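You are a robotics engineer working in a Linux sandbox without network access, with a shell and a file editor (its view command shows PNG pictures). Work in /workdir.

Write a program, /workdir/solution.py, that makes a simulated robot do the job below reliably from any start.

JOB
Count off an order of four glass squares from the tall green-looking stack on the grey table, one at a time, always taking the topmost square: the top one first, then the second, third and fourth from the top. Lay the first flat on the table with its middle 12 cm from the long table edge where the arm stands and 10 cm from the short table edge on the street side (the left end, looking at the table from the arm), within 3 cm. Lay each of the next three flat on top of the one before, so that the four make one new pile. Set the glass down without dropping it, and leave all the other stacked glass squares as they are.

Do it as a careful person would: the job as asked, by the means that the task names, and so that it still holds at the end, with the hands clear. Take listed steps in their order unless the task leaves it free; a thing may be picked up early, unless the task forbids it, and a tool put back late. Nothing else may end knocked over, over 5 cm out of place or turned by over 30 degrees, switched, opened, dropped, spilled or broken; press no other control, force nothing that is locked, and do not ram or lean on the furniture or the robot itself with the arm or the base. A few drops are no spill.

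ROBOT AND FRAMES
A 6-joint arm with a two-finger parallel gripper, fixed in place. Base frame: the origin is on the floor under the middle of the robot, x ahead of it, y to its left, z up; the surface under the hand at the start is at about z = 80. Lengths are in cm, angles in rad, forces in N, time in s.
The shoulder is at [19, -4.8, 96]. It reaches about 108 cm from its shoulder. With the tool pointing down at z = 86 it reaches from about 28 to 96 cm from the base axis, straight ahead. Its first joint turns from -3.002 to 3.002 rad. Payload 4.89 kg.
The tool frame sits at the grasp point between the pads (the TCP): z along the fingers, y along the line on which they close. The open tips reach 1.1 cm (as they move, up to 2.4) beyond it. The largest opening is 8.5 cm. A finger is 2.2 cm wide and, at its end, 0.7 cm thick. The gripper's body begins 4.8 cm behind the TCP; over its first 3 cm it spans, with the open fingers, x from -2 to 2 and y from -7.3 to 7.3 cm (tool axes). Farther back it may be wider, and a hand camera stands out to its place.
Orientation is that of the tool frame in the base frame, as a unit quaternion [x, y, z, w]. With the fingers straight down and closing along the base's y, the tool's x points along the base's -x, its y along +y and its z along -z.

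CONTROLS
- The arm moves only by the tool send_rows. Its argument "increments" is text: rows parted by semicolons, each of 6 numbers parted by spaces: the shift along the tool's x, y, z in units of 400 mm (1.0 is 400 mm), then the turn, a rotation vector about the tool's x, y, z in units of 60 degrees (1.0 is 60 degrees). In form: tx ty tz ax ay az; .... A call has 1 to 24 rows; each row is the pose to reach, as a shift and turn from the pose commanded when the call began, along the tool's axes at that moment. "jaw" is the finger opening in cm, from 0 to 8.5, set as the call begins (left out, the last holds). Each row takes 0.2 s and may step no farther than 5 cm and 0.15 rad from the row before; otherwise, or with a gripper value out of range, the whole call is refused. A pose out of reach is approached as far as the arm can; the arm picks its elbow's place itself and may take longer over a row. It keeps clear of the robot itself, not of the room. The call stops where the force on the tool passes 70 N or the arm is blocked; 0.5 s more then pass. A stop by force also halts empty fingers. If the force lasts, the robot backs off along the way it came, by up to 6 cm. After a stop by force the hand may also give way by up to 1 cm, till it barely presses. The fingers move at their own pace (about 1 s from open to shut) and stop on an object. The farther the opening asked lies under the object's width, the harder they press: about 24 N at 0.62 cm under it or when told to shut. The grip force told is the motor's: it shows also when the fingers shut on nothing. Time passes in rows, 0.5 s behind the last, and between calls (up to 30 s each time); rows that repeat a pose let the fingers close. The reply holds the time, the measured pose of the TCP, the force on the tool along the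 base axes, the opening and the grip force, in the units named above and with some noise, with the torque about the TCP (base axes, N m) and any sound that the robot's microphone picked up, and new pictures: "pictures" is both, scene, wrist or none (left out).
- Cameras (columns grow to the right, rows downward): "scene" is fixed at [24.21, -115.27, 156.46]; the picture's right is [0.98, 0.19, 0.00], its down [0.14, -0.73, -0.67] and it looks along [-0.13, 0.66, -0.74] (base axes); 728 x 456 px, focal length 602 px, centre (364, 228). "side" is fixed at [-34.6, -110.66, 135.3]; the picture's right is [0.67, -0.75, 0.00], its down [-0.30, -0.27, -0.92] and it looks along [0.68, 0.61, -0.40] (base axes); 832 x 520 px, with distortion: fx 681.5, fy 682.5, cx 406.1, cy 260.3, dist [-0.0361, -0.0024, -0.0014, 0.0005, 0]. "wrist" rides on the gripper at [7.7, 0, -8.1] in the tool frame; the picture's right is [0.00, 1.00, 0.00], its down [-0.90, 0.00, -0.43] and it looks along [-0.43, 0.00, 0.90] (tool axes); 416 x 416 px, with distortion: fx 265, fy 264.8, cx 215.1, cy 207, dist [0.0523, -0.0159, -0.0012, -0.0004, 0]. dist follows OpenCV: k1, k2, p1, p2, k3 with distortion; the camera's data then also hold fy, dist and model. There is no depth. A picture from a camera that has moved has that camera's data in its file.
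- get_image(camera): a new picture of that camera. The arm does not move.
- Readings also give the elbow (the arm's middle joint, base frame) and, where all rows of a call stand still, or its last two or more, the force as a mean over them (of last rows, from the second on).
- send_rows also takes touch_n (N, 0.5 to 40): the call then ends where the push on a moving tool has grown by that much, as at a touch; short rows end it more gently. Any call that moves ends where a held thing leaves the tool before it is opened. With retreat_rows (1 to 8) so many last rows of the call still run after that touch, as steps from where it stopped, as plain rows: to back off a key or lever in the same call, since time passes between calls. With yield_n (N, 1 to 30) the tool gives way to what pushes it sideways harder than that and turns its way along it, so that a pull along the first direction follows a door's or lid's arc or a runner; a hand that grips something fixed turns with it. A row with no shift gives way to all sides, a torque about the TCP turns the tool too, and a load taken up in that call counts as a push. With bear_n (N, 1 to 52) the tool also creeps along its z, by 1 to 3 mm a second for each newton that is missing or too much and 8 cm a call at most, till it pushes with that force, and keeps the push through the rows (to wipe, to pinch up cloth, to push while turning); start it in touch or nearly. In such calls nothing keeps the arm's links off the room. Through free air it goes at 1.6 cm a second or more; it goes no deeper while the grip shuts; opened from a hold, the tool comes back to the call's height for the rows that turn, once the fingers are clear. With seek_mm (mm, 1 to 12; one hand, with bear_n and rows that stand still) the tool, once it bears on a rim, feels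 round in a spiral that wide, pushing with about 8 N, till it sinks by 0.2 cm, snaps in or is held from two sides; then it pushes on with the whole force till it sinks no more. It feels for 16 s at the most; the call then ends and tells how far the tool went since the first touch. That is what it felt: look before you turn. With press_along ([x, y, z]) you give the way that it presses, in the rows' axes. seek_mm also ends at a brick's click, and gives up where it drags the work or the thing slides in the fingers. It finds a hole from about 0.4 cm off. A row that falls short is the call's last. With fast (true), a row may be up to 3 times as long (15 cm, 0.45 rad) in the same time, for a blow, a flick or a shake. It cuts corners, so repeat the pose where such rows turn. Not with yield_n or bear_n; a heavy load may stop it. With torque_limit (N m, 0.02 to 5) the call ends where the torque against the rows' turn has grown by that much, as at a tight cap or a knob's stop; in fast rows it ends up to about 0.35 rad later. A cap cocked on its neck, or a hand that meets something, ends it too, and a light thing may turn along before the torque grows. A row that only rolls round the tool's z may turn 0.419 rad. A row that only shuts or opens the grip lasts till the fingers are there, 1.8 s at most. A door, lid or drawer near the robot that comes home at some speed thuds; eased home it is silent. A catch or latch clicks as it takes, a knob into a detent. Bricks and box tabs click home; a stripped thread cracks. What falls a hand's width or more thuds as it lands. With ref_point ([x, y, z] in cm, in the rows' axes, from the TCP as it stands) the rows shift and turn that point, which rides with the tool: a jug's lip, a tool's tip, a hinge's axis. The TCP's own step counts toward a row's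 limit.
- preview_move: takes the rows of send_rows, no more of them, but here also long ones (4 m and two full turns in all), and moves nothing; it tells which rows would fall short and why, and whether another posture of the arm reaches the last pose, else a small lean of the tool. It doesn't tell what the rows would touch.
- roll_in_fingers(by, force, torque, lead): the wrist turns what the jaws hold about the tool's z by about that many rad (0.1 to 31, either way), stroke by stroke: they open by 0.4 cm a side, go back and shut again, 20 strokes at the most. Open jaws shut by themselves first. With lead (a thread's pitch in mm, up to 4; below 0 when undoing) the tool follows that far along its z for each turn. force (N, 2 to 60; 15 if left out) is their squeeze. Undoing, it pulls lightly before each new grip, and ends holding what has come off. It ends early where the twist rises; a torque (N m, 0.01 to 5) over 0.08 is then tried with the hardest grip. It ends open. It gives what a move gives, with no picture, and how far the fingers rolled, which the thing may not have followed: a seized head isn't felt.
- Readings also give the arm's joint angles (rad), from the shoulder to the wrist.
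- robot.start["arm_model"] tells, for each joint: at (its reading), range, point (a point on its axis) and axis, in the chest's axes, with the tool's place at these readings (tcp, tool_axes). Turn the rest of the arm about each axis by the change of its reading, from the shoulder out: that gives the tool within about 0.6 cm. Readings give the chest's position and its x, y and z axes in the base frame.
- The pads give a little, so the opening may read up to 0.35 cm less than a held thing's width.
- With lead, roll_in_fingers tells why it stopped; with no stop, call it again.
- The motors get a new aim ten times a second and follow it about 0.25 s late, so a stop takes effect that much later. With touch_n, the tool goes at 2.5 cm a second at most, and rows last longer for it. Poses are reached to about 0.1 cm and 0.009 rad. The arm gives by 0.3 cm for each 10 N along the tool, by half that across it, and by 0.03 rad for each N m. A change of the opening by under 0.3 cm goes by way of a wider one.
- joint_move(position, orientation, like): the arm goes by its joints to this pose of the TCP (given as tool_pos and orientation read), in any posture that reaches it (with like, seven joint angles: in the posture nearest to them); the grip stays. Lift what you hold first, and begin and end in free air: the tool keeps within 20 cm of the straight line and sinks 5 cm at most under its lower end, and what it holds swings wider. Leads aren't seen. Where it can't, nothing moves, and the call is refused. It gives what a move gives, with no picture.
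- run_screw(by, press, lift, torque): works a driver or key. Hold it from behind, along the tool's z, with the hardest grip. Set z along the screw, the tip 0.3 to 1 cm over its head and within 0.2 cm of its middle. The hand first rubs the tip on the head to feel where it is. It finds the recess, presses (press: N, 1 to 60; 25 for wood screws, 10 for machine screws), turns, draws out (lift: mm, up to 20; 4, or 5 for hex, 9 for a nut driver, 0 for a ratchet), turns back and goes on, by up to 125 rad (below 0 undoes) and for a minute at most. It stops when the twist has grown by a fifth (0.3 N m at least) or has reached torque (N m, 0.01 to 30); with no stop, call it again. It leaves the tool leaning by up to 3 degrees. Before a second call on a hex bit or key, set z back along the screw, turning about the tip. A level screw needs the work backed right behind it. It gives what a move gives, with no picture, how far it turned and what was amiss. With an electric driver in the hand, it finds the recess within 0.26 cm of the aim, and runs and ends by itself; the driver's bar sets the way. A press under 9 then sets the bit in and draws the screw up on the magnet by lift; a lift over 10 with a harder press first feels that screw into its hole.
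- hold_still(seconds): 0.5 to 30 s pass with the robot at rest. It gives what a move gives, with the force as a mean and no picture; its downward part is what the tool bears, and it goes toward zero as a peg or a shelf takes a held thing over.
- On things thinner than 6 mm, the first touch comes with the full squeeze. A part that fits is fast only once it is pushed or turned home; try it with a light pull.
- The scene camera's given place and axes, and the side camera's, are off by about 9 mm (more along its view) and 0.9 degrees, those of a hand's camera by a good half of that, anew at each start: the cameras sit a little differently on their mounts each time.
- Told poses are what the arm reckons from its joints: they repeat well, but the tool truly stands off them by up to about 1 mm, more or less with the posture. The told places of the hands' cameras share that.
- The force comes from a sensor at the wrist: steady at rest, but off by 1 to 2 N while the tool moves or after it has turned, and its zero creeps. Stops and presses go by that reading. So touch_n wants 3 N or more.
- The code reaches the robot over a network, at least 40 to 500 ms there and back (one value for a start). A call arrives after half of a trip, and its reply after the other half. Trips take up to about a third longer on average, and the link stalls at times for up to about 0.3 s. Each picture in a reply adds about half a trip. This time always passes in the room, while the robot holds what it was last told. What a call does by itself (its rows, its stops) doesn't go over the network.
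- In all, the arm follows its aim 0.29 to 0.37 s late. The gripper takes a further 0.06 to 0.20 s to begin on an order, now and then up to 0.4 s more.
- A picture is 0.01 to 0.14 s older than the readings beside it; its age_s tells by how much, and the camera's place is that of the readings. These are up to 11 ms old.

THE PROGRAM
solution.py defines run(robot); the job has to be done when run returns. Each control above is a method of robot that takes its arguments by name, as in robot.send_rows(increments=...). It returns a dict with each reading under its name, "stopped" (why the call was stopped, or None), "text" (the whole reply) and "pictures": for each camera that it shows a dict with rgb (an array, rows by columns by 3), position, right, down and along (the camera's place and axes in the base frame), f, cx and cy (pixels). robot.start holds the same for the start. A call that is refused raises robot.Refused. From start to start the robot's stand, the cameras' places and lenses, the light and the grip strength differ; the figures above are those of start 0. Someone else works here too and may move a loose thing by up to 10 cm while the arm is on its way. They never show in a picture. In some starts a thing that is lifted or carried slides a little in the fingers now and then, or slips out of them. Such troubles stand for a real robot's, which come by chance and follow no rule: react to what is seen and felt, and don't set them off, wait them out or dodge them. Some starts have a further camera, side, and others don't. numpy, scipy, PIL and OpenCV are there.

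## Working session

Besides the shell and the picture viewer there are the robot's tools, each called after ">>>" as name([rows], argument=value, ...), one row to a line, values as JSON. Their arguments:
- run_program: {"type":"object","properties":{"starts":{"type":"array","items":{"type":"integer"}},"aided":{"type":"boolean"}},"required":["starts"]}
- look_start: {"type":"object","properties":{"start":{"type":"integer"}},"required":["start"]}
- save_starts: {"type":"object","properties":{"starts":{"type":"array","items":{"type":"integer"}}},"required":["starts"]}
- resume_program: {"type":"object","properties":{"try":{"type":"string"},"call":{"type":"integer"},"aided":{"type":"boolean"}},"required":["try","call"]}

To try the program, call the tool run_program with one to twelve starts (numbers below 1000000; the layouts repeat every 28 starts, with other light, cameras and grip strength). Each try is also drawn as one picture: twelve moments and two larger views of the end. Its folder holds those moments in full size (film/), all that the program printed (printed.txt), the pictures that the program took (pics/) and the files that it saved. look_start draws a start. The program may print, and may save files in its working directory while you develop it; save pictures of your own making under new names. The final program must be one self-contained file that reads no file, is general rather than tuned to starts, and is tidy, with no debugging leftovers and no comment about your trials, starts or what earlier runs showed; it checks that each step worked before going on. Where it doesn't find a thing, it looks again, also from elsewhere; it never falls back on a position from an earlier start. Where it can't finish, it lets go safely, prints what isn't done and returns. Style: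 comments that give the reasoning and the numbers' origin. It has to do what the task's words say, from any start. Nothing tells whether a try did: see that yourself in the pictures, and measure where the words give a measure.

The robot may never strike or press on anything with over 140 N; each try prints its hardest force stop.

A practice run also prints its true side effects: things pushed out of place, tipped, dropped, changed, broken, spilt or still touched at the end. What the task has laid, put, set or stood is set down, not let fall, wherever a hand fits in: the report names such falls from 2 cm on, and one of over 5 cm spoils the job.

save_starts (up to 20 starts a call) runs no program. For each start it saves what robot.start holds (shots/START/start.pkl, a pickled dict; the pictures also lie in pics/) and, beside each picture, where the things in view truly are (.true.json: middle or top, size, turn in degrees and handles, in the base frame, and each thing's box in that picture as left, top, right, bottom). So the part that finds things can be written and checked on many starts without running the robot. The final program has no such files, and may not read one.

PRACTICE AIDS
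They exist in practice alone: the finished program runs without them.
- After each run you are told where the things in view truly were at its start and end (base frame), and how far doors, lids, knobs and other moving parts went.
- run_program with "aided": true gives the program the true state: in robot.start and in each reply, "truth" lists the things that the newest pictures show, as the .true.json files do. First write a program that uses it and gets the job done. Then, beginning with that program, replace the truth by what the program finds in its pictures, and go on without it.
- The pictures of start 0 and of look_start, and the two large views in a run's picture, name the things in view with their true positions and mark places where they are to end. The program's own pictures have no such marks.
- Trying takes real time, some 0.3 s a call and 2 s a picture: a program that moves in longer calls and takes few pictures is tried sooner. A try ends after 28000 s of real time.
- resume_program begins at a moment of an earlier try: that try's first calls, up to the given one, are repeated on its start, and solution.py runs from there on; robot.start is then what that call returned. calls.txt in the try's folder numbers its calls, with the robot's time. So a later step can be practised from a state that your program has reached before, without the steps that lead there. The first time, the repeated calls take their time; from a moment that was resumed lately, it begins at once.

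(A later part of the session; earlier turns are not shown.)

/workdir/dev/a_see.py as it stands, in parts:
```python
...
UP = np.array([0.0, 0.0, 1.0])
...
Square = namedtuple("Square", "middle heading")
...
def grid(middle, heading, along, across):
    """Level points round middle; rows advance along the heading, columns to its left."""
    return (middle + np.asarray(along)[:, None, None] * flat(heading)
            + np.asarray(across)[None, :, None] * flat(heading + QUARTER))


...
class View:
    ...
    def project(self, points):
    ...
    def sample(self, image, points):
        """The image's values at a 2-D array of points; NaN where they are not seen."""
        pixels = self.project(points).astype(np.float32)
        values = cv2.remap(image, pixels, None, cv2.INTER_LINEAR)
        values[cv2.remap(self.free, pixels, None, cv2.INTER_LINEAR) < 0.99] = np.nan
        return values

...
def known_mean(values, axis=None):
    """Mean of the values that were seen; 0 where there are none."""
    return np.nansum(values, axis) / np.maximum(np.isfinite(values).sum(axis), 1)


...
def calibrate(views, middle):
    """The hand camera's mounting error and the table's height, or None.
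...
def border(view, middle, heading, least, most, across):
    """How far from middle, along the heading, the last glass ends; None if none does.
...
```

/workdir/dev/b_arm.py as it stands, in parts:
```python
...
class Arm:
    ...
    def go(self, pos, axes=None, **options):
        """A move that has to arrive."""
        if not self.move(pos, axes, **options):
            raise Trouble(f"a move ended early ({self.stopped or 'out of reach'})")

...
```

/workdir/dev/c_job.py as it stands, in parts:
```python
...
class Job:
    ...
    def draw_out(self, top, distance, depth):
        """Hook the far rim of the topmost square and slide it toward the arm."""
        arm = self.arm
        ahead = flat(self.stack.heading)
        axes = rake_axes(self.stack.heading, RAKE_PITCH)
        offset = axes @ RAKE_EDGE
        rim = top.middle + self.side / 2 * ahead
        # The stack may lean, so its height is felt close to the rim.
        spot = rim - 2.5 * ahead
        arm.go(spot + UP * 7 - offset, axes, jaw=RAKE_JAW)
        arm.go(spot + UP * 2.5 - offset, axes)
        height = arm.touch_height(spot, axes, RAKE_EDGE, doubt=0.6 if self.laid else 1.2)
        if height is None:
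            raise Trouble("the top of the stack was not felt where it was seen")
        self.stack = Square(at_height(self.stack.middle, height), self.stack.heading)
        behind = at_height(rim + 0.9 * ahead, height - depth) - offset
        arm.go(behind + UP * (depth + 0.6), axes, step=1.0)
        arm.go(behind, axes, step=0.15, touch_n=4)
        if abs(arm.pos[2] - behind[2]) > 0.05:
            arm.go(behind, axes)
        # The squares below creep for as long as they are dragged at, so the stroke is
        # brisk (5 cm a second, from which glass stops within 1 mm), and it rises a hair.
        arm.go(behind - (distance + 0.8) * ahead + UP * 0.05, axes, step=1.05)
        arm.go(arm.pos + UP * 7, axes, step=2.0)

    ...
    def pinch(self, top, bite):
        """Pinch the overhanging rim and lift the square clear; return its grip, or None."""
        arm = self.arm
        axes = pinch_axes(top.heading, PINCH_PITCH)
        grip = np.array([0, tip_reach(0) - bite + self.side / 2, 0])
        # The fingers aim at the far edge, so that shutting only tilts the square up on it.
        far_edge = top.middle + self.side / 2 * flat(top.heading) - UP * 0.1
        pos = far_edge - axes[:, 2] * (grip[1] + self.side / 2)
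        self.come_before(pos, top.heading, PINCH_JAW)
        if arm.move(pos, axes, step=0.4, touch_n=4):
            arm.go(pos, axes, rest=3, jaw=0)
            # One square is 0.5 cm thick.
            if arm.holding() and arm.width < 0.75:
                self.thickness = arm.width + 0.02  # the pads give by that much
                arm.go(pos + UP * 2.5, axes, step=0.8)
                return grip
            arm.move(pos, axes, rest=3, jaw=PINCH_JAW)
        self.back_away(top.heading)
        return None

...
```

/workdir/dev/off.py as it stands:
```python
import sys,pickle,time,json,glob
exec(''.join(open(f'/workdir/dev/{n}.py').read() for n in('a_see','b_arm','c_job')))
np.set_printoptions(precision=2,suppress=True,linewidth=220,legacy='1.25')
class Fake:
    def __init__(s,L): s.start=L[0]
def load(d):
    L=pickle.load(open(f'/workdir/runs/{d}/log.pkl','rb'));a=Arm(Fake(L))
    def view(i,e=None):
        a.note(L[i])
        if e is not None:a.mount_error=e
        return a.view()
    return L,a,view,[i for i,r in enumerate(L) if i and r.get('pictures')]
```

```bash
cd /workdir && cut -c1-190 runs/007_start11/trace.txt
```

```text
   #1 3.8 [25.02, -77.58, 113.09] F [0.1, -0.3, 0.7] w 8.53 {}   
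   #2 6.0 [25.22, -67.4, 113.33] F [-0.3, -0.1, 1.2] w 8.53 {'jaw': 8.5, 'pictures': 'wrist'}   
   #3 8.8 [18.53, -60.25, 116.75] F [0.3, 0.0, 0.3] w 8.53 {'jaw': 8.5, 'pictures': 'wrist'}   
   #4 12.1 [36.0, -53.03, 113.06] F [-0.2, 0.1, -1.0] w 8.53 {'jaw': 8.5, 'pictures': 'wrist'}   
   #5 15.5 [13.91, -63.19, 103.73] F [0.2, -0.6, 0.3] w 8.53 {'jaw': 8.5, 'pictures': 'wrist'}   
   #6 18.0 [30.81, -61.92, 95.61] F [-0.3, 0.7, 0.7] w 8.53 {'jaw': 8.5, 'pictures': 'wrist'}   
calibrate (, [ 23.57 -72.03  80.  ]) -> ([ 0.18 -0.24 -1.42 -0.    0.    0.  ], 80.02)
find_corner (, [ 27.84 -89.51  80.02], -1.33) -> ([ 38.56 -45.07  80.02], -1.58)
fit_stack (, [ 27.84 -89.51  80.02], -1.58) -> (([ 26.46 -87.    98.1 ], -1.54), 10.60)
   #7 23.0 [30.85, -61.96, 107.04] F [0.0, 0.4, 0.3] w 8.53 {}   
   #8 25.4 [30.41, -82.68, 107.5] F [-0.3, 0.2, 1.1] w 8.53 {'jaw': 8.5, 'pictures': 'wrist'}   
fit_stack (, [ 27.84 -89.51  80.02], -1.58) -> (([ 26.52 -87.47  97.48], -1.55), 10.81)
   #9 29.0 [28.43, -56.94, 86.26] F [-0.1, -0.1, 0.5] w 5.04 {'jaw': 5.0}   
   #10 31.2 [28.44, -57.06, 82.84] F [0.1, 0.2, -0.4] w 5.04 {'touch_n': 6}   
   #11 35.4 [28.45, -57.05, 82.1] F [0.0, 0.1, 0.6] w 5.04 {'touch_n': 3} stopped in row 18: the force on the tool changed by as much as was ask  
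   #12 36.5 [28.46, -57.04, 82.49] F [0.3, -0.1, -0.6] w 5.04 {}   
   #13 39.6 [28.47, -57.06, 82.11] F [0.2, 0.1, 1.1] w 5.04 {'touch_n': 3} stopped in row 12: the force on the tool changed by as much as was ask  
   #14 40.6 [28.46, -57.06, 82.49] F [0.1, 0.0, 0.0] w 5.04 {}   
touch_height (, [ 28.5  -57.02  80.02], , [0.   0.   2.06]) -> 80.05
   #15 42.7 [28.46, -57.05, 106.49] F [-0.5, 0.0, 0.4] w 5.04 {}   
   #16 45.8 [30.47, -83.24, 106.86] F [-0.4, 0.3, 1.5] w 8.53 {'jaw': 8.5, 'pictures': 'wrist'}   
settle_square (, ([ 26.51 -87.46  97.48], -1.55), 10.81, 0) -> ([ 26.49 -87.52  97.48], -1.55)
layers_in (, [ 26.39 -82.14  97.48], -1.56, (0.50, 2), (-2, -0.50), 3) -> 3.19
look_at_stack () -> (([ 26.47 -87.58  97.48], -1.56), -0.00, 3.19)
   #17 50.8 [26.51, -90.64, 106.76] F [-0.7, -0.4, -1.2] w 5.04 {'jaw': 5.0}   
   #18 52.1 [26.54, -90.55, 102.33] F [-0.6, -0.6, -0.8] w 5.04 {}   
   #19 53.5 [26.54, -90.58, 101.02] F [0.1, 0.0, -0.2] w 5.04 {'touch_n': 6}   
   #20 58.9 [26.53, -90.55, 99.9] F [-0.5, -0.3, 1.1] w 5.04 {'touch_n': 3} stopped in row 23: the force on the tool changed by as much as was ask  
   #21 59.9 [26.53, -90.57, 100.33] F [0.2, -0.1, -0.7] w 5.04 {}   
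   #22 63.0 [26.51, -90.55, 99.9] F [-0.5, -0.2, 1.6] w 5.04 {'touch_n': 3} stopped in row 12: the force on the tool changed by as much as was ask  
   #23 64.0 [26.53, -90.55, 100.3] F [-0.5, 0.1, 0.4] w 5.04 {}   
touch_height (, [ 26.53 -90.47  97.48], , [1.1  0.   2.06]) -> 97.57
   #24 65.7 [26.61, -94.03, 100.48] F [-0.3, 0.0, 0.2] w 5.04 {}   
   #25 67.8 [26.61, -93.91, 99.65] F [0.3, -0.5, 0.8] w 5.04 {'touch_n': 4}   
   #26 69.4 [26.51, -90.09, 99.7] F [0.0, -1.1, 0.7] w 5.04 {}   
   #27 71.1 [26.51, -90.03, 106.67] F [0.1, -0.3, -0.4] w 5.04 {}   
draw_out (, ([ 26.47 -87.58  97.48], -1.56), 3.20, 0.28) -> None
   #28 76.3 [30.42, -83.31, 107.02] F [0.2, 0.2, 2.6] w 8.53 {'jaw': 8.5, 'pictures': 'wrist'}   
settle_square (, ([ 26.52 -87.35  97.57], -1.55), 10.77, 0) -> ([ 26.45 -87.37  97.57], -1.56)
layers_in (, [ 26.39 -78.93  97.57], -1.52, (0.50, 2), (-2, -0.50), 3) -> 1.06
look_at_stack () -> (([ 26.58 -84.43  97.57], -1.52), 3.00, 1.06)
   #29 79.6 [25.9, -71.81, 104.43] F [-1.4, -1.0, 2.0] w 4.07 {'jaw': 4.0}   
   #30 81.3 [26.06, -75.02, 98.43] F [-2.0, -1.2, 2.0] w 4.07 {}   
   #31 84.1 [26.28, -78.91, 98.44] F [0.4, 0.2, -0.3] w 4.07 {'touch_n': 4}   
   #32 85.8 [26.26, -79.01, 98.4] F [0.3, -0.1, -0.2] w 0.48 {'jaw': 0}   
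   #33 87.4 [26.32, -78.92, 100.93] F [0.0, -0.1, -2.1] w 0.48 {}   
pinch (, ([ 26.58 -84.43  97.57], -1.52), 2.20) -> [0.   5.54 0.  ]
   #34 90.1 [26.28, -66.92, 100.91] F [0.1, -0.3, -1.7] w 0.48 {}   
   #35 preview_move every row is in reach
lay_pitch (, [0.   5.54 0.  ], ([ 28.5  -57.02  80.05], -1.58)) -> 0.49
   #36 94.0 [28.54, -52.65, 88.88] F [0.7, -0.2, -1.5] w 0.48 {'pictures': 'wrist'}   
fit_held (, [ 28.54 -52.65  88.88], , [0.   5.54 0.  ], 10.89, 0.50) -> [0.01 5.64 0.03]
   #37 95.7 [28.51, -52.59, 86.27] F [0.9, 0.2, -1.7] w 0.48 {}   
   #38 100.4 [28.51, -52.61, 85.35] F [-0.1, 0.4, -0.1] w 0.53 {'touch_n': 3} stopped in row 20: the force on the tool changed by as much as was ask  
   #39 102.0 [28.5, -53.17, 86.35] F [0.2, 0.8, -1.0] w 3.99 {'jaw': 4.0}   
   #40 105.7 [28.58, -52.76, 83.73] F [0.5, 0.8, -0.6] w 3.99 {}   
   #41 110.9 [28.54, -49.75, 83.71] F [0.0, 0.0, -0.1] w 3.99 {}   
   #42 112.6 [28.49, -48.65, 90.61] F [0.4, 0.5, -0.3] w 3.99 {}   
lay (, [0.   5.54 0.  ], ([ 28.5  -57.02  80.05], -1.58), 0.49) -> None
   #43 115.5 [31.84, -57.05, 92.58] F [2.2, 2.5, -0.2] w 8.53 {'jaw': 8.5, 'pictures': 'wrist'}   
settle_square (, ([ 28.4  -57.12  80.55], -1.63), 10.89, 0.50) -> ([ 28.49 -57.2   80.55], -1.60)
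layers_in (, [ 28.49 -57.2   80.55], -1.60, (-3, 3), (7.50, 9.50), 3) -> 0.44
check_pile (, 1) -> None
   #44 117.4 [31.88, -57.06, 106.6] F [2.3, 2.4, -0.1] w 8.53 {}   
   #45 120.3 [30.33, -83.09, 106.98] F [2.1, 2.3, 1.0] w 8.53 {'jaw': 8.5, 'pictures': 'wrist'}   
settle_square (, ([ 26.56 -87.28  97.57], -1.56), 10.89, 0) -> ([ 26.36 -87.46  97.57], -1.57)
layers_in (, [ 26.34 -82.05  97.57], -1.57, (0.50, 2), (-2, -0.50), 3) -> 3.20
look_at_stack () -> (([ 26.42 -87.46  97.57], -1.57), 0.06, 3.20)
   #46 125.5 [26.48, -90.47, 106.98] F [1.4, 1.0, -1.0] w 5.04 {'jaw': 5.0}   
   #47 126.9 [26.45, -90.39, 102.31] F [1.3, 0.9, -1.4] w 5.04 {}   
   #48 128.5 [26.42, -90.38, 100.48] F [0.0, -0.4, 0.0] w 5.04 {'touch_n': 6}   
   #49 133.3 [26.44, -90.43, 99.39] F [0.0, -0.1, 1.7] w 5.04 {'touch_n': 3}   
touch_height (, [ 26.44 -90.3   97.57], , [1.1  0.   2.06]) -> None
   #50 136.5 [26.42, -90.4, 105.02] F [-0.3, 0.2, -1.1] w 5.04 {'touch_n': 5}   
```

```bash
cd /workdir && python - <<'E'
p='dev/c_job.py';s=open(p).read()
s=s.replace("""                arm.go(pos + UP * 2.5, axes, step=0.8)
                return grip
""","""                arm.go(pos + UP * 2.5, axes, step=0.8)
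                self.stack = Square(self.stack.middle - UP * self.thickness, self.stack.heading)
                return grip
""")
s=s.replace("doubt=0.6 if self.laid else 1.2)","doubt=0.8 if self.laid else 1.2)")
open(p,'w').write(s)
E
cat dev/a_see.py dev/b_arm.py dev/c_job.py dev/z_log.py > solution.py && python -c "import ast;ast.parse(open('solution.py').read())"
```

```text
(no output)
```

>>> run_program(starts=[6,9,10,12,14,15,16,17])

```text
start 6: the program ran to its end; ended at 186 s after 75 calls; force stops 0; side effects: none; picture: runs/008_start6/film.png
truly, at the start (base frame, cm): top square of the stack middle [26.6, -87.5, 97.3], turned -179.0 degrees; cutting table street corner top [26.0, -61.0, 80.0], turned 180.0 degrees; stacked glass square middle [26.5, -87.7, 96.8], turned -180.0 degrees; stacked glass square middle [26.7, -87.4, 96.3], turned -180.0 degrees; stacked glass square middle [26.6, -87.4, 95.8], turned 180.0 degrees
truly, at the end (base frame, cm): top square of the stack middle [28.7, -57.4, 80.2], turned -180.0 degrees; cutting table street corner top [26.0, -61.0, 80.0], turned 180.0 degrees; stacked glass square middle [26.3, -84.0, 96.8], turned -180.0 degrees; stacked glass square middle [26.5, -87.1, 96.3], turned -180.0 degrees; stacked glass square middle [26.5, -87.1, 95.9], turned 180.0 degrees; stacked glass square middle [26.3, -87.1, 95.4], turned -179.0 degrees; stacked glass square middle [26.4, -87.1, 94.9], turned -179.0 degrees; stacked glass square middle [26.4, -87.1, 94.4], turned -178.0 degrees; stacked glass square middle [26.4, -86.9, 93.9], turned -179.0 degrees; stacked glass square middle [26.4, -87.0, 93.4], turned -179.0 degrees; tenth square from the top of the stack middle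 [26.4, -87.1, 92.9], turned -179.0 degrees; stacked glass square middle [26.4, -86.9, 92.4], turned -179.0 degrees; stacked glass square middle [26.5, -86.9, 91.9], turned -178.0 degrees; stacked glass square middle [26.5, -87.0, 91.4], turned 180.0 degrees; stacked glass square middle [26.4, -87.0, 90.9], turned -180.0 degrees; stacked glass square middle [26.5, -86.8, 90.4], turned -179.0 degrees
Not done: only 1 of 4 squares are laid and checked; the top of the stack was not made out.

start 9: the program ran to its end; ended at 210 s after 78 calls; force stops 0; side effects: none; picture: runs/008_start9/film.png
truly, at the start (base frame, cm): top square of the stack middle [26.6, -82.5, 97.3], turned -179.0 degrees; cutting table street corner top [26.0, -56.0, 80.0], turned 180.0 degrees; stacked glass square middle [26.5, -82.7, 96.8], turned -180.0 degrees; stacked glass square middle [26.7, -82.4, 96.3], turned -180.0 degrees; stacked glass square middle [26.6, -82.4, 95.8], turned 180.0 degrees
truly, at the end (base frame, cm): top square of the stack middle [28.7, -52.3, 80.2], turned -179.0 degrees; cutting table street corner top [26.0, -56.0, 80.0], turned 180.0 degrees; stacked glass square middle [26.3, -78.8, 96.8], turned -180.0 degrees; stacked glass square middle [26.5, -82.0, 96.4], turned -180.0 degrees; stacked glass square middle [26.4, -82.0, 95.9], turned 180.0 degrees; stacked glass square middle [26.3, -82.0, 95.4], turned -179.0 degrees; stacked glass square middle [26.4, -82.0, 94.9], turned -179.0 degrees; stacked glass square middle [26.4, -82.1, 94.4], turned -179.0 degrees; stacked glass square middle [26.4, -81.8, 93.9], turned -179.0 degrees; stacked glass square middle [26.4, -82.0, 93.4], turned -179.0 degrees; tenth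 square from the top of the stack middle [26.4, -82.0, 92.9], turned -179.0 degrees; stacked glass square middle [26.3, -81.9, 92.4], turned -179.0 degrees; stacked glass square middle [26.4, -81.9, 91.9], turned -178.0 degrees; stacked glass square middle [26.5, -81.9, 91.4], turned 180.0 degrees; stacked glass square middle [26.3, -81.9, 90.9], turned -180.0 degrees; stacked glass square middle [26.5, -81.8, 90.4], turned -179.0 degrees
Not done: only 1 of 4 squares are laid and checked; the top of the stack was not made out.

start 10: the program ran to its end; ended at 398 s after 154 calls; force stops 0; side effects: none; picture: runs/008_start10/film.png
truly, at the start (base frame, cm): top square of the stack middle [21.6, -82.5, 97.3], turned -179.0 degrees; cutting table street corner top [21.0, -56.0, 80.0], turned 180.0 degrees; stacked glass square middle [21.5, -82.7, 96.8], turned -180.0 degrees; stacked glass square middle [21.7, -82.4, 96.3], turned -180.0 degrees; stacked glass square middle [21.6, -82.4, 95.8], turned 180.0 degrees
truly, at the end (base frame, cm): top square of the stack middle [23.6, -52.0, 80.2], turned 179.0 degrees; cutting table street corner top [21.0, -56.0, 80.0], turned 180.0 degrees; stacked glass square middle [23.5, -52.0, 80.7], turned 179.0 degrees; stacked glass square middle [23.4, -52.0, 81.2], turned 179.0 degrees; stacked glass square middle [23.5, -52.2, 81.7], turned 179.0 degrees; stacked glass square middle [21.3, -82.0, 95.4], turned -179.0 degrees; stacked glass square middle [21.4, -82.1, 94.9], turned -179.0 degrees; stacked glass square middle [21.4, -81.9, 93.9], turned -179.0 degrees; stacked glass square middle [21.4, -82.1, 94.4], turned -179.0 degrees; stacked glass square middle [21.4, -82.0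, 93.4], turned -179.0 degrees; tenth square from the top of the stack middle [21.4, -82.1, 92.9], turned -179.0 degrees; stacked glass square middle [21.3, -81.9, 92.4], turned -179.0 degrees; stacked glass square middle [21.4, -81.9, 91.9], turned -178.0 degrees; stacked glass square middle [21.5, -82.0, 91.4], turned 180.0 degrees; stacked glass square middle [21.3, -82.0, 90.9], turned -180.0 degrees; stacked glass square middle [21.5, -81.8, 90.5], turned -179.0 degrees
4 squares lie in one pile, 0.1 cm from the place asked.

start 12: the program ran to its end; ended at 398 s after 146 calls; force stops 0; side effects: none; picture: runs/008_start12/film.png
truly, at the start (base frame, cm): top square of the stack middle [31.6, -82.5, 97.3], turned -179.0 degrees; cutting table street corner top [31.0, -56.0, 80.0], turned 180.0 degrees; stacked glass square middle [31.5, -82.7, 96.8], turned -180.0 degrees; stacked glass square middle [31.7, -82.4, 96.3], turned -180.0 degrees; stacked glass square middle [31.6, -82.4, 95.8], turned 180.0 degrees; stacked glass square middle [31.4, -82.4, 95.3], turned -179.0 degrees; stacked glass square middle [31.5, -82.4, 94.8], turned -179.0 degrees
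truly, at the end (base frame, cm): top square of the stack middle [33.7, -52.3, 80.2], turned 177.0 degrees; cutting table street corner top [31.0, -56.0, 80.0], turned 180.0 degrees; stacked glass square middle [33.7, -52.3, 80.7], turned 177.0 degrees; stacked glass square middle [33.6, -53.1, 81.2], turned 176.0 degrees; stacked glass square middle [33.8, -52.7, 81.7], turned 176.0 degrees; stacked glass square middle [31.3, -81.9, 95.4], turned -178.0 degrees; stacked glass square middle [31.4, -81.9, 94.9], turned -179.0 degrees; stacked glass square middle [31.4, -82.0, 94.4], turned -178.0 degrees; stacked glass square middle [31.4, -81.8, 93.9], turned -179.0 degrees; stacked glass square middle [31.4, -81.9, 93.4], turned -179.0 degrees; tenth square from the top of the stack middle [31.4, -82.0, 92.9], turned -179.0 degrees; stacked glass square middle [31.3, -81.8, 92.4], turned -179.0 degrees; stacked glass square middle [31.4, -81.8, 91.9], turned -178.0 degrees; stacked glass square middle [31.5, -81.9, 91.4], turned 180.0 degrees; stacked glass square middle [31.3, -81.9, 90.9], turned -180.0 degrees; stacked glass square middle [31.5, -81.7, 90.5], turned -179.0 degrees
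4 squares lie in one pile, 0.2 cm from the place asked.

start 14: the program ran to its end; ended at 398 s after 160 calls; force stops 0; side effects: none; picture: runs/008_start14/film.png
truly, at the start (base frame, cm): top square of the stack middle [26.5, -82.5, 97.3], turned -179.0 degrees; cutting table street corner top [26.0, -56.0, 80.0], turned 180.0 degrees; stacked glass square middle [26.5, -82.7, 96.8], turned -180.0 degrees; stacked glass square middle [26.6, -82.4, 96.3], turned -180.0 degrees; stacked glass square middle [26.6, -82.4, 95.8], turned 180.0 degrees
truly, at the end (base frame, cm): top square of the stack middle [28.6, -52.0, 80.2], turned 179.0 degrees; cutting table street corner top [26.0, -56.0, 80.0], turned 180.0 degrees; stacked glass square middle [28.6, -52.0, 80.7], turned 179.0 degrees; stacked glass square middle [28.6, -52.0, 81.2], turned 179.0 degrees; stacked glass square middle [28.6, -52.9, 81.7], turned 179.0 degrees; stacked glass square middle [26.2, -82.0, 95.4], turned -179.0 degrees; stacked glass square middle [26.3, -82.0, 94.9], turned -179.0 degrees; stacked glass square middle [26.3, -82.1, 94.4], turned -179.0 degrees; stacked glass square middle [26.3, -81.8, 93.9], turned -179.0 degrees; stacked glass square middle [26.3, -82.0, 93.4], turned -179.0 degrees; tenth square from the top of the stack middle [26.3, -82.0, 92.9], turned -179.0 degrees; stacked glass square middle [26.3, -81.9, 92.4], turned -179.0 degrees; stacked glass square middle [26.4, -81.9, 91.9], turned -178.0 degrees; stacked glass square middle [26.4, -81.9, 91.4], turned 180.0 degrees; stacked glass square middle [26.3, -81.9, 90.9], turned -180.0 degrees; stacked glass square middle [26.5, -81.8, 90.5], turned -179.0 degrees
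4 squares lie in one pile, 0.4 cm from the place asked.

start 15: the program ran to its end; ended at 396 s after 152 calls; force stops 0; side effects: none; picture: runs/008_start15/film.png
truly, at the start (base frame, cm): top square of the stack middle [21.6, -82.5, 97.3], turned -179.0 degrees; cutting table street corner top [21.0, -56.0, 80.0], turned 180.0 degrees; stacked glass square middle [21.5, -82.7, 96.8], turned -180.0 degrees; stacked glass square middle [21.7, -82.4, 96.3], turned -180.0 degrees; stacked glass square middle [21.6, -82.4, 95.8], turned 180.0 degrees
truly, at the end (base frame, cm): top square of the stack middle [23.9, -52.3, 80.2], turned -179.0 degrees; cutting table street corner top [21.0, -56.0, 80.0], turned 180.0 degrees; stacked glass square middle [23.7, -53.1, 80.7], turned -180.0 degrees; stacked glass square middle [23.7, -53.2, 81.2], turned -180.0 degrees; stacked glass square middle [23.6, -53.2, 81.7], turned -179.0 degrees; stacked glass square middle [21.3, -81.9, 95.4], turned -178.0 degrees; stacked glass square middle [21.4, -81.9, 94.9], turned -179.0 degrees; stacked glass square middle [21.4, -82.0, 94.4], turned -178.0 degrees; stacked glass square middle [21.4, -81.7, 93.9], turned -179.0 degrees; stacked glass square middle [21.4, -81.9, 93.4], turned -179.0 degrees; tenth square from the top of the stack middle [21.4, -82.0, 92.9], turned -179.0 degrees; stacked glass square middle [21.3, -81.8, 92.4], turned -179.0 degrees; stacked glass square middle [21.4, -81.8, 91.9], turned -178.0 degrees; stacked glass square middle [21.5, -81.8, 91.4], turned 180.0 degrees; stacked glass square middle [21.3, -81.9, 90.9], turned -180.0 degrees; stacked glass square middle [21.5, -81.7, 90.5], turned -179.0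 degrees
4 squares lie in one pile, 1.1 cm from the place asked.

start 16: the program ran to its end; ended at 190 s after 77 calls; force stops 0; side effects: none; picture: runs/008_start16/film.png
truly, at the start (base frame, cm): top square of the stack middle [26.6, -87.5, 97.3], turned -179.0 degrees; cutting table street corner top [26.0, -61.0, 80.0], turned 180.0 degrees; stacked glass square middle [26.5, -87.7, 96.8], turned -180.0 degrees; stacked glass square middle [26.7, -87.4, 96.3], turned -180.0 degrees; stacked glass square middle [26.6, -87.4, 95.8], turned 180.0 degrees; stacked glass square middle [26.4, -87.4, 95.3], turned -179.0 degrees; stacked glass square middle [26.5, -87.4, 94.8], turned -179.0 degrees; stacked glass square middle [26.6, -87.4, 94.3], turned -179.0 degrees; stacked glass square middle [26.5, -87.2, 93.8], turned -179.0 degrees; stacked glass square middle [26.6, -87.3, 93.3], turned -179.0 degrees; tenth square from the top of the stack middle [26.6, -87.3, 92.8], turned -179.0 degrees; stacked glass square middle [26.5, -87.2, 92.3], turned -179.0 degrees; stacked glass square middle [26.6, -87.1, 91.9], turned -178.0 degrees
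truly, at the end (base frame, cm): top square of the stack middle [28.5, -57.6, 80.2], turned -180.0 degrees; cutting table street corner top [26.0, -61.0, 80.0], turned 180.0 degrees; stacked glass square middle [26.4, -83.8, 96.8], turned -180.0 degrees; stacked glass square middle [26.5, -87.1, 96.3], turned -180.0 degrees; stacked glass square middle [26.5, -87.1, 95.9], turned 180.0 degrees; stacked glass square middle [26.3, -87.1, 95.4], turned -179.0 degrees; stacked glass square middle [26.4, -87.1, 94.9], turned -179.0 degrees; stacked glass square middle [26.4, -87.1, 94.4], turned -179.0 degrees; stacked glass square middle [26.4, -86.9, 93.9], turned -179.0 degrees; stacked glass square middle [26.4, -87.0, 93.4], turned -179.0 degrees; tenth square from the top of the stack middle [26.4, -87.1, 92.9], turned -179.0 degrees; stacked glass square middle [26.4, -86.9, 92.4], turned -179.0 degrees; stacked glass square middle [26.5, -86.9, 91.9], turned -178.0 degrees; stacked glass square middle [26.5, -87.0, 91.4], turned 180.0 degrees; stacked glass square middle [26.4, -87.0, 90.9], turned -180.0 degrees; stacked glass square middle [26.5, -86.8, 90.4], turned -179.0 degrees
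Not done: only 1 of 4 squares are laid and checked; the top of the stack was not made out.

start 17: the program ran to its end; ended at 343 s after 144 calls; force stops 0; side effects: none; picture: runs/008_start17/film.png
truly, at the start (base frame, cm): top square of the stack middle [31.5, -82.5, 97.3], turned -179.0 degrees; cutting table street corner top [31.0, -56.0, 80.0], turned 180.0 degrees; stacked glass square middle [31.5, -82.7, 96.8], turned -180.0 degrees; stacked glass square middle [31.6, -82.4, 96.3], turned -180.0 degrees; stacked glass square middle [31.6, -82.4, 95.8], turned 180.0 degrees
truly, at the end (base frame, cm): top square of the stack middle [33.5, -52.1, 80.2], turned 179.0 degrees; cutting table street corner top [31.0, -56.0, 80.0], turned 180.0 degrees; stacked glass square middle [33.2, -52.6, 80.7], turned 177.0 degrees; stacked glass square middle [33.2, -53.1, 81.2], turned 177.0 degrees; stacked glass square middle [33.2, -52.8, 81.7], turned 177.0 degrees; stacked glass square middle [31.2, -81.8, 95.4], turned -179.0 degrees; stacked glass square middle [31.3, -81.9, 94.9], turned -179.0 degrees; stacked glass square middle [31.3, -81.9, 94.4], turned -178.0 degrees; stacked glass square middle [31.3, -81.7, 93.9], turned -179.0 degrees; stacked glass square middle [31.4, -81.8, 93.4], turned -179.0 degrees; tenth square from the top of the stack middle [31.4, -81.9, 92.9], turned -179.0 degrees; stacked glass square middle [31.3, -81.8, 92.4], turned -179.0 degrees; stacked glass square middle [31.4, -81.8, 91.9], turned -178.0 degrees; stacked glass square middle [31.4, -81.8, 91.4], turned 180.0 degrees; stacked glass square middle [31.3, -81.8, 90.9], turned -180.0 degrees; stacked glass square middle [31.5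, -81.7, 90.5], turned -179.0 degrees
4 squares lie in one pile, 1.1 cm from the place asked.
```

```bash
cd /workdir && for s in 6 9 16; do echo == $s; tail -n 26 runs/008_start$s/trace.txt | cut -c1-150; done; cat dev/mont.py; ls runs/008_start6/pics | tail
```

```text
== 6
   #59 149.7 [30.44, -83.13, 106.37] F [-3.2, 0.6, -1.6] w 8.53 {'jaw': 8.5, 'pictures': 'wrist'}   
settle_square (, ([ 26.48 -87.09  97.06], -1.56), 10.98, 0) -> ([ 26.35 -87.03  97.06], -1.58)
layers_in (, [ 26.38 -80.24  97.06], -1.09, (0.50, 2), (-2, -0.50), 3) -> 1.09
look_at_stack () -> (([ 28.55 -85.84  97.06], -1.09), 0.88, 1.09)
   #60 154.8 [28.54, -89.45, 106.41] F [0.5, 0.3, 0.3] w 5.05 {'jaw': 5.0}   
   #61 156.0 [28.53, -89.34, 101.85] F [0.6, -0.6, 0.8] w 5.05 {}   
   #62 157.5 [28.59, -89.37, 100.26] F [0.2, 0.4, -0.3] w 5.05 {'touch_n': 6}   
   #63 161.8 [28.57, -89.4, 99.45] F [-0.2, -0.1, 1.9] w 5.05 {'touch_n': 3} stopped in row 18: the force on the tool changed by as much as was ask  
   #64 162.8 [28.58, -89.41, 99.83] F [0.0, -0.6, -0.6] w 5.05 {}   
   #65 165.7 [28.59, -89.38, 99.41] F [-0.3, 0.8, 2.0] w 5.05 {'touch_n': 3} stopped in row 11: the force on the tool changed by as much as was ask  
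   #66 166.8 [28.6, -89.38, 99.82] F [-0.2, 0.1, -0.1] w 5.05 {}   
touch_height (, [ 28.53 -89.25  97.06], , [1.1  0.   2.06]) -> 97.10
   #67 168.4 [28.43, -92.72, 100.07] F [0.1, 0.1, -0.1] w 5.05 {}   
   #68 170.7 [28.57, -92.82, 99.17] F [-0.9, 0.1, 0.2] w 5.05 {'touch_n': 4}   
   #69 172.3 [28.5, -89.67, 99.15] F [-0.1, -0.9, 0.1] w 5.05 {}   
   #70 173.9 [28.5, -89.65, 106.14] F [-1.0, -0.4, -0.2] w 5.05 {}   
draw_out (, ([ 28.55 -85.84  97.06], -1.09), 2.32, 0.28) -> None
   #71 179.3 [30.34, -82.67, 106.4] F [-4.1, 1.4, -2.1] w 8.53 {'jaw': 8.5, 'pictures': 'wrist'}   
settle_square (, ([ 25.73 -86.21  97.1 ], -1.58), 11.82, 0) -> None
   #72 180.9 [30.38, -82.82, 106.43] F [-4.5, 1.2, -2.1] w 8.53 {'jaw': 8.5, 'pictures': 'wrist'}   
settle_square (, ([ 25.73 -86.21  97.1 ], -1.58), 11.82, 0) -> None
   #73 183.0 [30.31, -82.6, 116.32] F [-4.4, 1.6, -2.7] w 8.53 {'jaw': 8.5, 'pictures': 'wrist'}   
settle_square (, ([ 25.73 -86.21  97.1 ], -1.58), 11.82, 0) -> None
   #74 185.1 [30.4, -82.71, 106.36] F [-3.8, 1.2, -1.7] w 8.53 {'jaw': 8.5, 'pictures': 'wrist'}   
settle_square (, ([ 25.73 -86.21  97.1 ], -1.58), 11.82, 0) -> None
   #75 186.3 [30.4, -82.71, 106.36] F [-0.1, 0.1, 0.2] w 8.53 {'touch_n': 5}   
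== 9
settle_square (, ([ 26.16 -82.07  97.1 ], -1.57), 11.01, 0) -> ([ 26.29 -81.92  97.1 ], -1.57)
layers_in (, [ 26.28 -75.09  97.1 ], -1.09, (0.50, 2), (-2, -0.50), 3) -> 0.96
look_at_stack () -> (([ 28.5  -80.69  97.1 ], -1.09), 0.90, 0.96)
   #62 174.0 [28.6, -84.27, 106.4] F [0.7, -0.5, 0.3] w 5.04 {'jaw': 5.0}   
   #63 175.4 [28.45, -84.23, 101.97] F [0.3, -0.3, 0.8] w 5.04 {}   
   #64 177.2 [28.46, -84.23, 100.17] F [-0.1, 0.2, 0.0] w 5.04 {'touch_n': 6}   
   #65 181.5 [28.49, -84.23, 99.45] F [0.2, -0.1, 1.0] w 5.04 {'touch_n': 3} stopped in row 17: the force on the tool changed by as much as was ask  
   #66 182.8 [28.5, -84.22, 99.84] F [-0.1, -0.1, -0.6] w 5.04 {}   
   #67 186.0 [28.5, -84.2, 99.44] F [-0.2, 0.1, 1.9] w 5.04 {'touch_n': 3} stopped in row 12: the force on the tool changed by as much as was ask  
   #68 187.3 [28.52, -84.19, 99.83] F [0.3, 0.3, -0.1] w 5.04 {}   
touch_height (, [ 28.5  -84.11  97.1 ], , [1.1  0.   2.06]) -> 97.12
   #69 189.1 [28.42, -87.66, 100.01] F [0.1, 0.2, -0.4] w 5.04 {}   
   #70 191.3 [28.51, -87.67, 99.23] F [-0.5, -0.3, 0.4] w 5.04 {'touch_n': 4}   
   #71 192.6 [28.51, -87.67, 99.13] F [-0.2, -0.3, 0.5] w 5.04 {}   
   #72 194.2 [28.56, -84.52, 99.31] F [-0.3, -1.0, 1.1] w 5.04 {}   
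   #73 196.0 [28.57, -84.51, 106.21] F [-0.2, -0.7, 0.5] w 5.04 {}   
draw_out (, ([ 28.5  -80.69  97.1 ], -1.09), 2.30, 0.28) -> None
   #74 201.6 [30.13, -77.56, 106.45] F [-1.5, 5.3, 1.8] w 8.51 {'jaw': 8.5, 'pictures': 'wrist'}   
settle_square (, ([ 25.84 -81.27  97.12], -1.57), 11.85, 0) -> None
   #75 203.6 [30.2, -77.49, 106.45] F [-1.6, 5.3, 2.2] w 8.51 {'jaw': 8.5, 'pictures': 'wrist'}   
settle_square (, ([ 26.42 -81.84  97.12], -1.36), 11.85, 0) -> None
   #76 205.9 [30.21, -77.54, 116.4] F [-1.4, 5.6, 1.8] w 8.51 {'jaw': 8.5, 'pictures': 'wrist'}   
settle_square (, ([ 25.64 -81.27  97.12], -1.57), 11.85, 0) -> None
   #77 208.2 [30.1, -77.52, 106.4] F [-1.3, 5.1, 2.2] w 8.51 {'jaw': 8.5, 'pictures': 'wrist'}   
settle_square (, ([ 25.84 -81.27  97.12], -1.57), 11.85, 0) -> None
   #78 209.8 [30.1, -77.52, 106.4] F [-0.3, -0.1, 0.0] w 8.51 {'touch_n': 5}   
== 16
   #61 152.8 [30.2, -82.68, 106.41] F [0.7, 1.2, 3.9] w 8.51 {'jaw': 8.5, 'pictures': 'wrist'}   
settle_square (, ([ 26.31 -87.13  97.08], -1.58), 11.04, 0) -> ([ 26.36 -86.99  97.08], -1.58)
layers_in (, [ 26.4  -80.25  97.08], -1.10, (0.50, 2), (-2, -0.50), 3) -> 1.10
look_at_stack () -> (([ 28.51 -85.84  97.08], -1.10), 0.86, 1.10)
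   #62 158.1 [28.61, -89.38, 106.38] F [0.4, -0.6, 0.1] w 5.04 {'jaw': 5.0}   
   #63 159.3 [28.47, -89.33, 101.9] F [1.1, -0.6, 0.2] w 5.04 {}   
   #64 160.9 [28.48, -89.41, 100.18] F [-0.9, -0.6, -0.7] w 5.04 {'touch_n': 6}   
   #65 165.2 [28.47, -89.39, 99.41] F [1.1, -0.4, 1.5] w 5.04 {'touch_n': 3} stopped in row 18: the force on the tool changed by as much as was ask  
   #66 166.3 [28.47, -89.4, 99.82] F [0.8, 0.3, 0.1] w 5.04 {}   
   #67 169.3 [28.47, -89.39, 99.43] F [-0.7, -0.1, 1.4] w 5.04 {'touch_n': 3} stopped in row 11: the force on the tool changed by as much as was ask  
   #68 170.3 [28.45, -89.34, 99.82] F [0.0, 0.1, 1.4] w 5.04 {}   
touch_height (, [ 28.49 -89.22  97.08], , [1.1  0.   2.06]) -> 97.09
   #69 171.9 [28.45, -92.81, 100.06] F [-0.6, -0.6, 0.1] w 5.04 {}   
   #70 174.1 [28.54, -92.81, 99.18] F [0.6, 0.7, 0.3] w 5.04 {'touch_n': 4}   
   #71 175.7 [28.46, -89.57, 99.14] F [-0.3, -0.3, 0.9] w 5.04 {}   
   #72 177.6 [28.47, -89.48, 106.09] F [-0.2, -0.3, -0.9] w 5.04 {}   
draw_out (, ([ 28.51 -85.84  97.08], -1.10), 2.34, 0.28) -> None
   #73 183.0 [30.31, -82.79, 106.44] F [-0.8, 1.8, 4.6] w 8.51 {'jaw': 8.5, 'pictures': 'wrist'}   
settle_square (, ([ 26.2  -87.01  97.09], -1.68), 11.76, 0) -> ([ 26.08 -86.83  97.09], -1.70)
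   #74 184.7 [29.95, -82.55, 106.47] F [-0.5, 1.5, 5.3] w 8.51 {'jaw': 8.5, 'pictures': 'wrist'}   
settle_square (, ([ 26.11 -86.87  97.09], -1.70), 11.76, 0) -> ([ 26.04 -86.78  97.09], -1.70)
   #75 186.7 [29.94, -82.5, 116.43] F [-1.0, 3.4, 4.8] w 8.51 {'jaw': 8.5, 'pictures': 'wrist'}   
settle_square (, ([ 26.28 -86.85  97.09], -1.70), 11.76, 0) -> ([ 26.24 -86.88  97.09], -1.71)
   #76 188.8 [30.24, -82.58, 106.38] F [-0.6, 2.4, 5.2] w 8.51 {'jaw': 8.5, 'pictures': 'wrist'}   
settle_square (, ([ 26.27 -86.93  97.09], -1.71), 11.76, 0) -> None
   #77 190.1 [30.23, -82.58, 106.38] F [-0.3, 0.0, 0.0] w 8.51 {'touch_n': 5}   
import sys
from PIL import Image
out,n,sc=sys.argv[1],int(sys.argv[2]),float(sys.argv[3]);fs=sys.argv[4:]
ims=[Image.open(f).convert('RGB') for f in fs];w,h=[int(v*sc) for v in ims[0].size]
m=Image.new('RGB',(w*n,h*((len(ims)+n-1)//n)))
for i,im in enumerate(ims): m.paste(im.resize((w,h),Image.LANCZOS),((i%n)*w,(i//n)*h))
m.save(out)
080_wrist.json
080_wrist.png
095_wrist.json
095_wrist.png
096_wrist.json
096_wrist.png
098_wrist.json
098_wrist.png
099_wrist.json
099_wrist.png
```

```bash
cd /workdir && cat > dev/t7.py <<'E'
exec(open('/workdir/dev/off.py').read())
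import re
from PIL import Image
def merr(d):
    t=[l for l in open(f'/workdir/runs/{d}/trace.txt') if l.startswith('calibrate')][-1]
    return t
ims=[]
for d,i in (('008_start6',59),('008_start9',61),('008_start16',61)):
    L,a,view,I=load(d); v=view(i)
    rgb=np.asarray(L[i]['pictures']['wrist']['rgb'],np.uint8)
    g=np.clip((v.green+0.05)/0.4,0,1); g=cv2.applyColorMap((g*255).astype(np.uint8),cv2.COLORMAP_TURBO)[...,::-1]
    ims.append(np.vstack([rgb,g]))
Image.fromarray(np.hstack(ims)).save('/workdir/dev/o.png')
E
python dev/t7.py
```

```text
(no output)
```

View /workdir/dev/o.png

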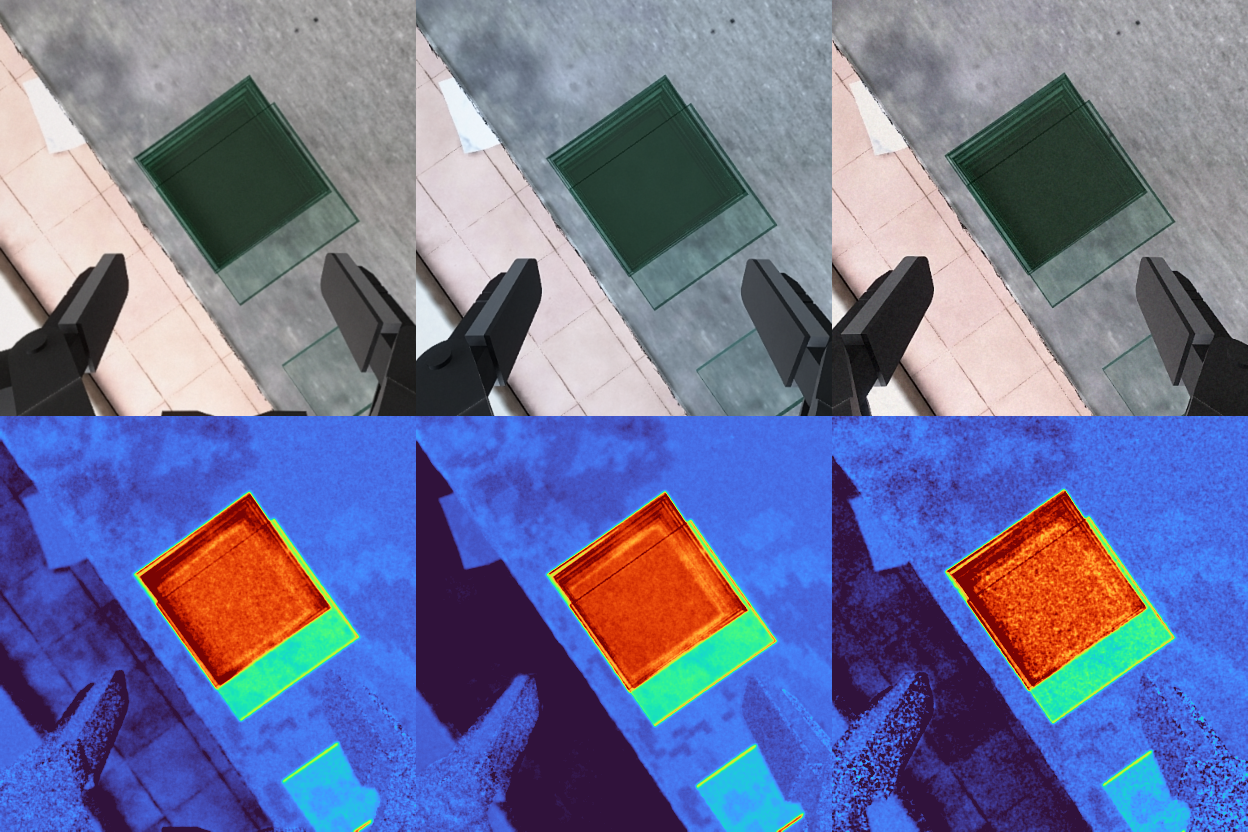

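```bash
cd /workdir && grep -h calibrate runs/008_start{6,9,16}/trace.txt && cat > dev/t7.py <<'E'
exec(open('/workdir/dev/off.py').read())
from PIL import Image
ims=[]
for d,i,sq in (('008_start6',59,Square(np.array([26.35,-87.03,97.06]),-1.58)),('008_start9',61,Square(np.array([26.29,-81.92,97.1]),-1.57))):
    L,a,view,I=load(d)
    vs=[view(k) for k in I[:5]]
    e,z=calibrate(vs,np.array([24,sq.middle[1]+16,80.]));print(e,z)
    v=view(i,e)
    g=np.clip((v.green+0.05)/0.4,0,1); g=cv2.applyColorMap((g*255).astype(np.uint8),cv2.COLORMAP_TURBO)[...,::-1].copy()
    g[v.free==0]//=3
    for st in ((-4,-2),(2,4)):
        ticks=np.arange(4.5,11.5,0.04);P=grid(sq.middle,sq.heading+np.pi,ticks,np.linspace(*st,25))
        G=v.sample(v.green,P);print(known_mean(G[:-8]-G[8:],axis=1)[::3]);print(border(v,sq.middle,sq.heading+np.pi,4.5,11.5,st))
        for p in v.project(P[::10,::12]).reshape(-1,2): cv2.circle(g,tuple(int(q) for q in p),1,(255,255,255))
    ims.append(g)
Image.fromarray(np.hstack(ims)).save('/workdir/dev/o.png')
E
python dev/t7.py
```

```text
calibrate (, [ 23.44 -72.71  80.  ]) -> ([-0.38  0.26  0.01 -0.   -0.    0.  ], 80.01)
calibrate (, [ 22.75 -67.88  80.  ]) -> ([-0.31  0.12  0.39 -0.   -0.    0.  ], 80.08)
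calibrate (, [ 24.21 -73.54  80.  ]) -> ([ 0.48  0.22  0.56  0.    0.01 -0.01], 80.00)
[-0.38  0.26  0.01 -0.   -0.    0.  ] 80.00639944644206
[-0.05 -0.05 -0.04  0.03  0.14  0.21  0.16  0.06  0.01 -0.   -0.01 -0.01  0.    0.    0.    0.    0.    0.    0.    0.    0.01  0.01  0.    0.    0.    0.   -0.   -0.02 -0.07 -0.02  0.09  0.16  0.07  0.01 -0.   -0.
  0.    0.    0.    0.    0.    0.    0.    0.    0.01  0.01  0.01  0.   -0.   -0.01 -0.01 -0.01 -0.01 -0.   -0.   -0.  ]
8.380000000000003
[-0.05 -0.02 -0.01  0.12  0.18  0.17  0.05  0.   -0.   -0.   -0.   -0.   -0.    0.    0.    0.    0.    0.    0.   -0.   -0.    0.    0.01  0.01  0.   -0.01  0.    0.    0.    0.    0.    0.    0.    0.    0.    0.
  0.    0.    0.    0.    0.    0.    0.    0.    0.    0.    0.    0.    0.    0.    0.    0.    0.    0.    0.    0.  ]
5.180000000000001
[-0.3   0.12  0.4  -0.   -0.    0.  ] 80.07658620525662
[-0.02 -0.02 -0.01  0.07  0.16  0.17  0.1   0.01 -0.   -0.   -0.   -0.    0.    0.   -0.   -0.    0.    0.    0.    0.    0.    0.    0.    0.    0.   -0.   -0.   -0.01 -0.08 -0.06  0.08  0.19  0.09  0.01 -0.   -0.
 -0.   -0.    0.    0.    0.    0.    0.    0.01  0.01  0.01  0.   -0.   -0.01 -0.01 -0.01 -0.   -0.   -0.   -0.    0.  ]
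8.380000000000003
[-0.04 -0.02 -0.02  0.06  0.15  0.18  0.08  0.    0.    0.    0.   -0.   -0.    0.    0.    0.    0.    0.    0.    0.    0.    0.    0.    0.   -0.    0.   -0.   -0.04  0.    0.    0.    0.    0.    0.    0.    0.
  0.    0.    0.    0.    0.    0.    0.    0.    0.    0.    0.    0.    0.    0.    0.    0.    0.    0.    0.    0.  ]
5.260000000000001
```

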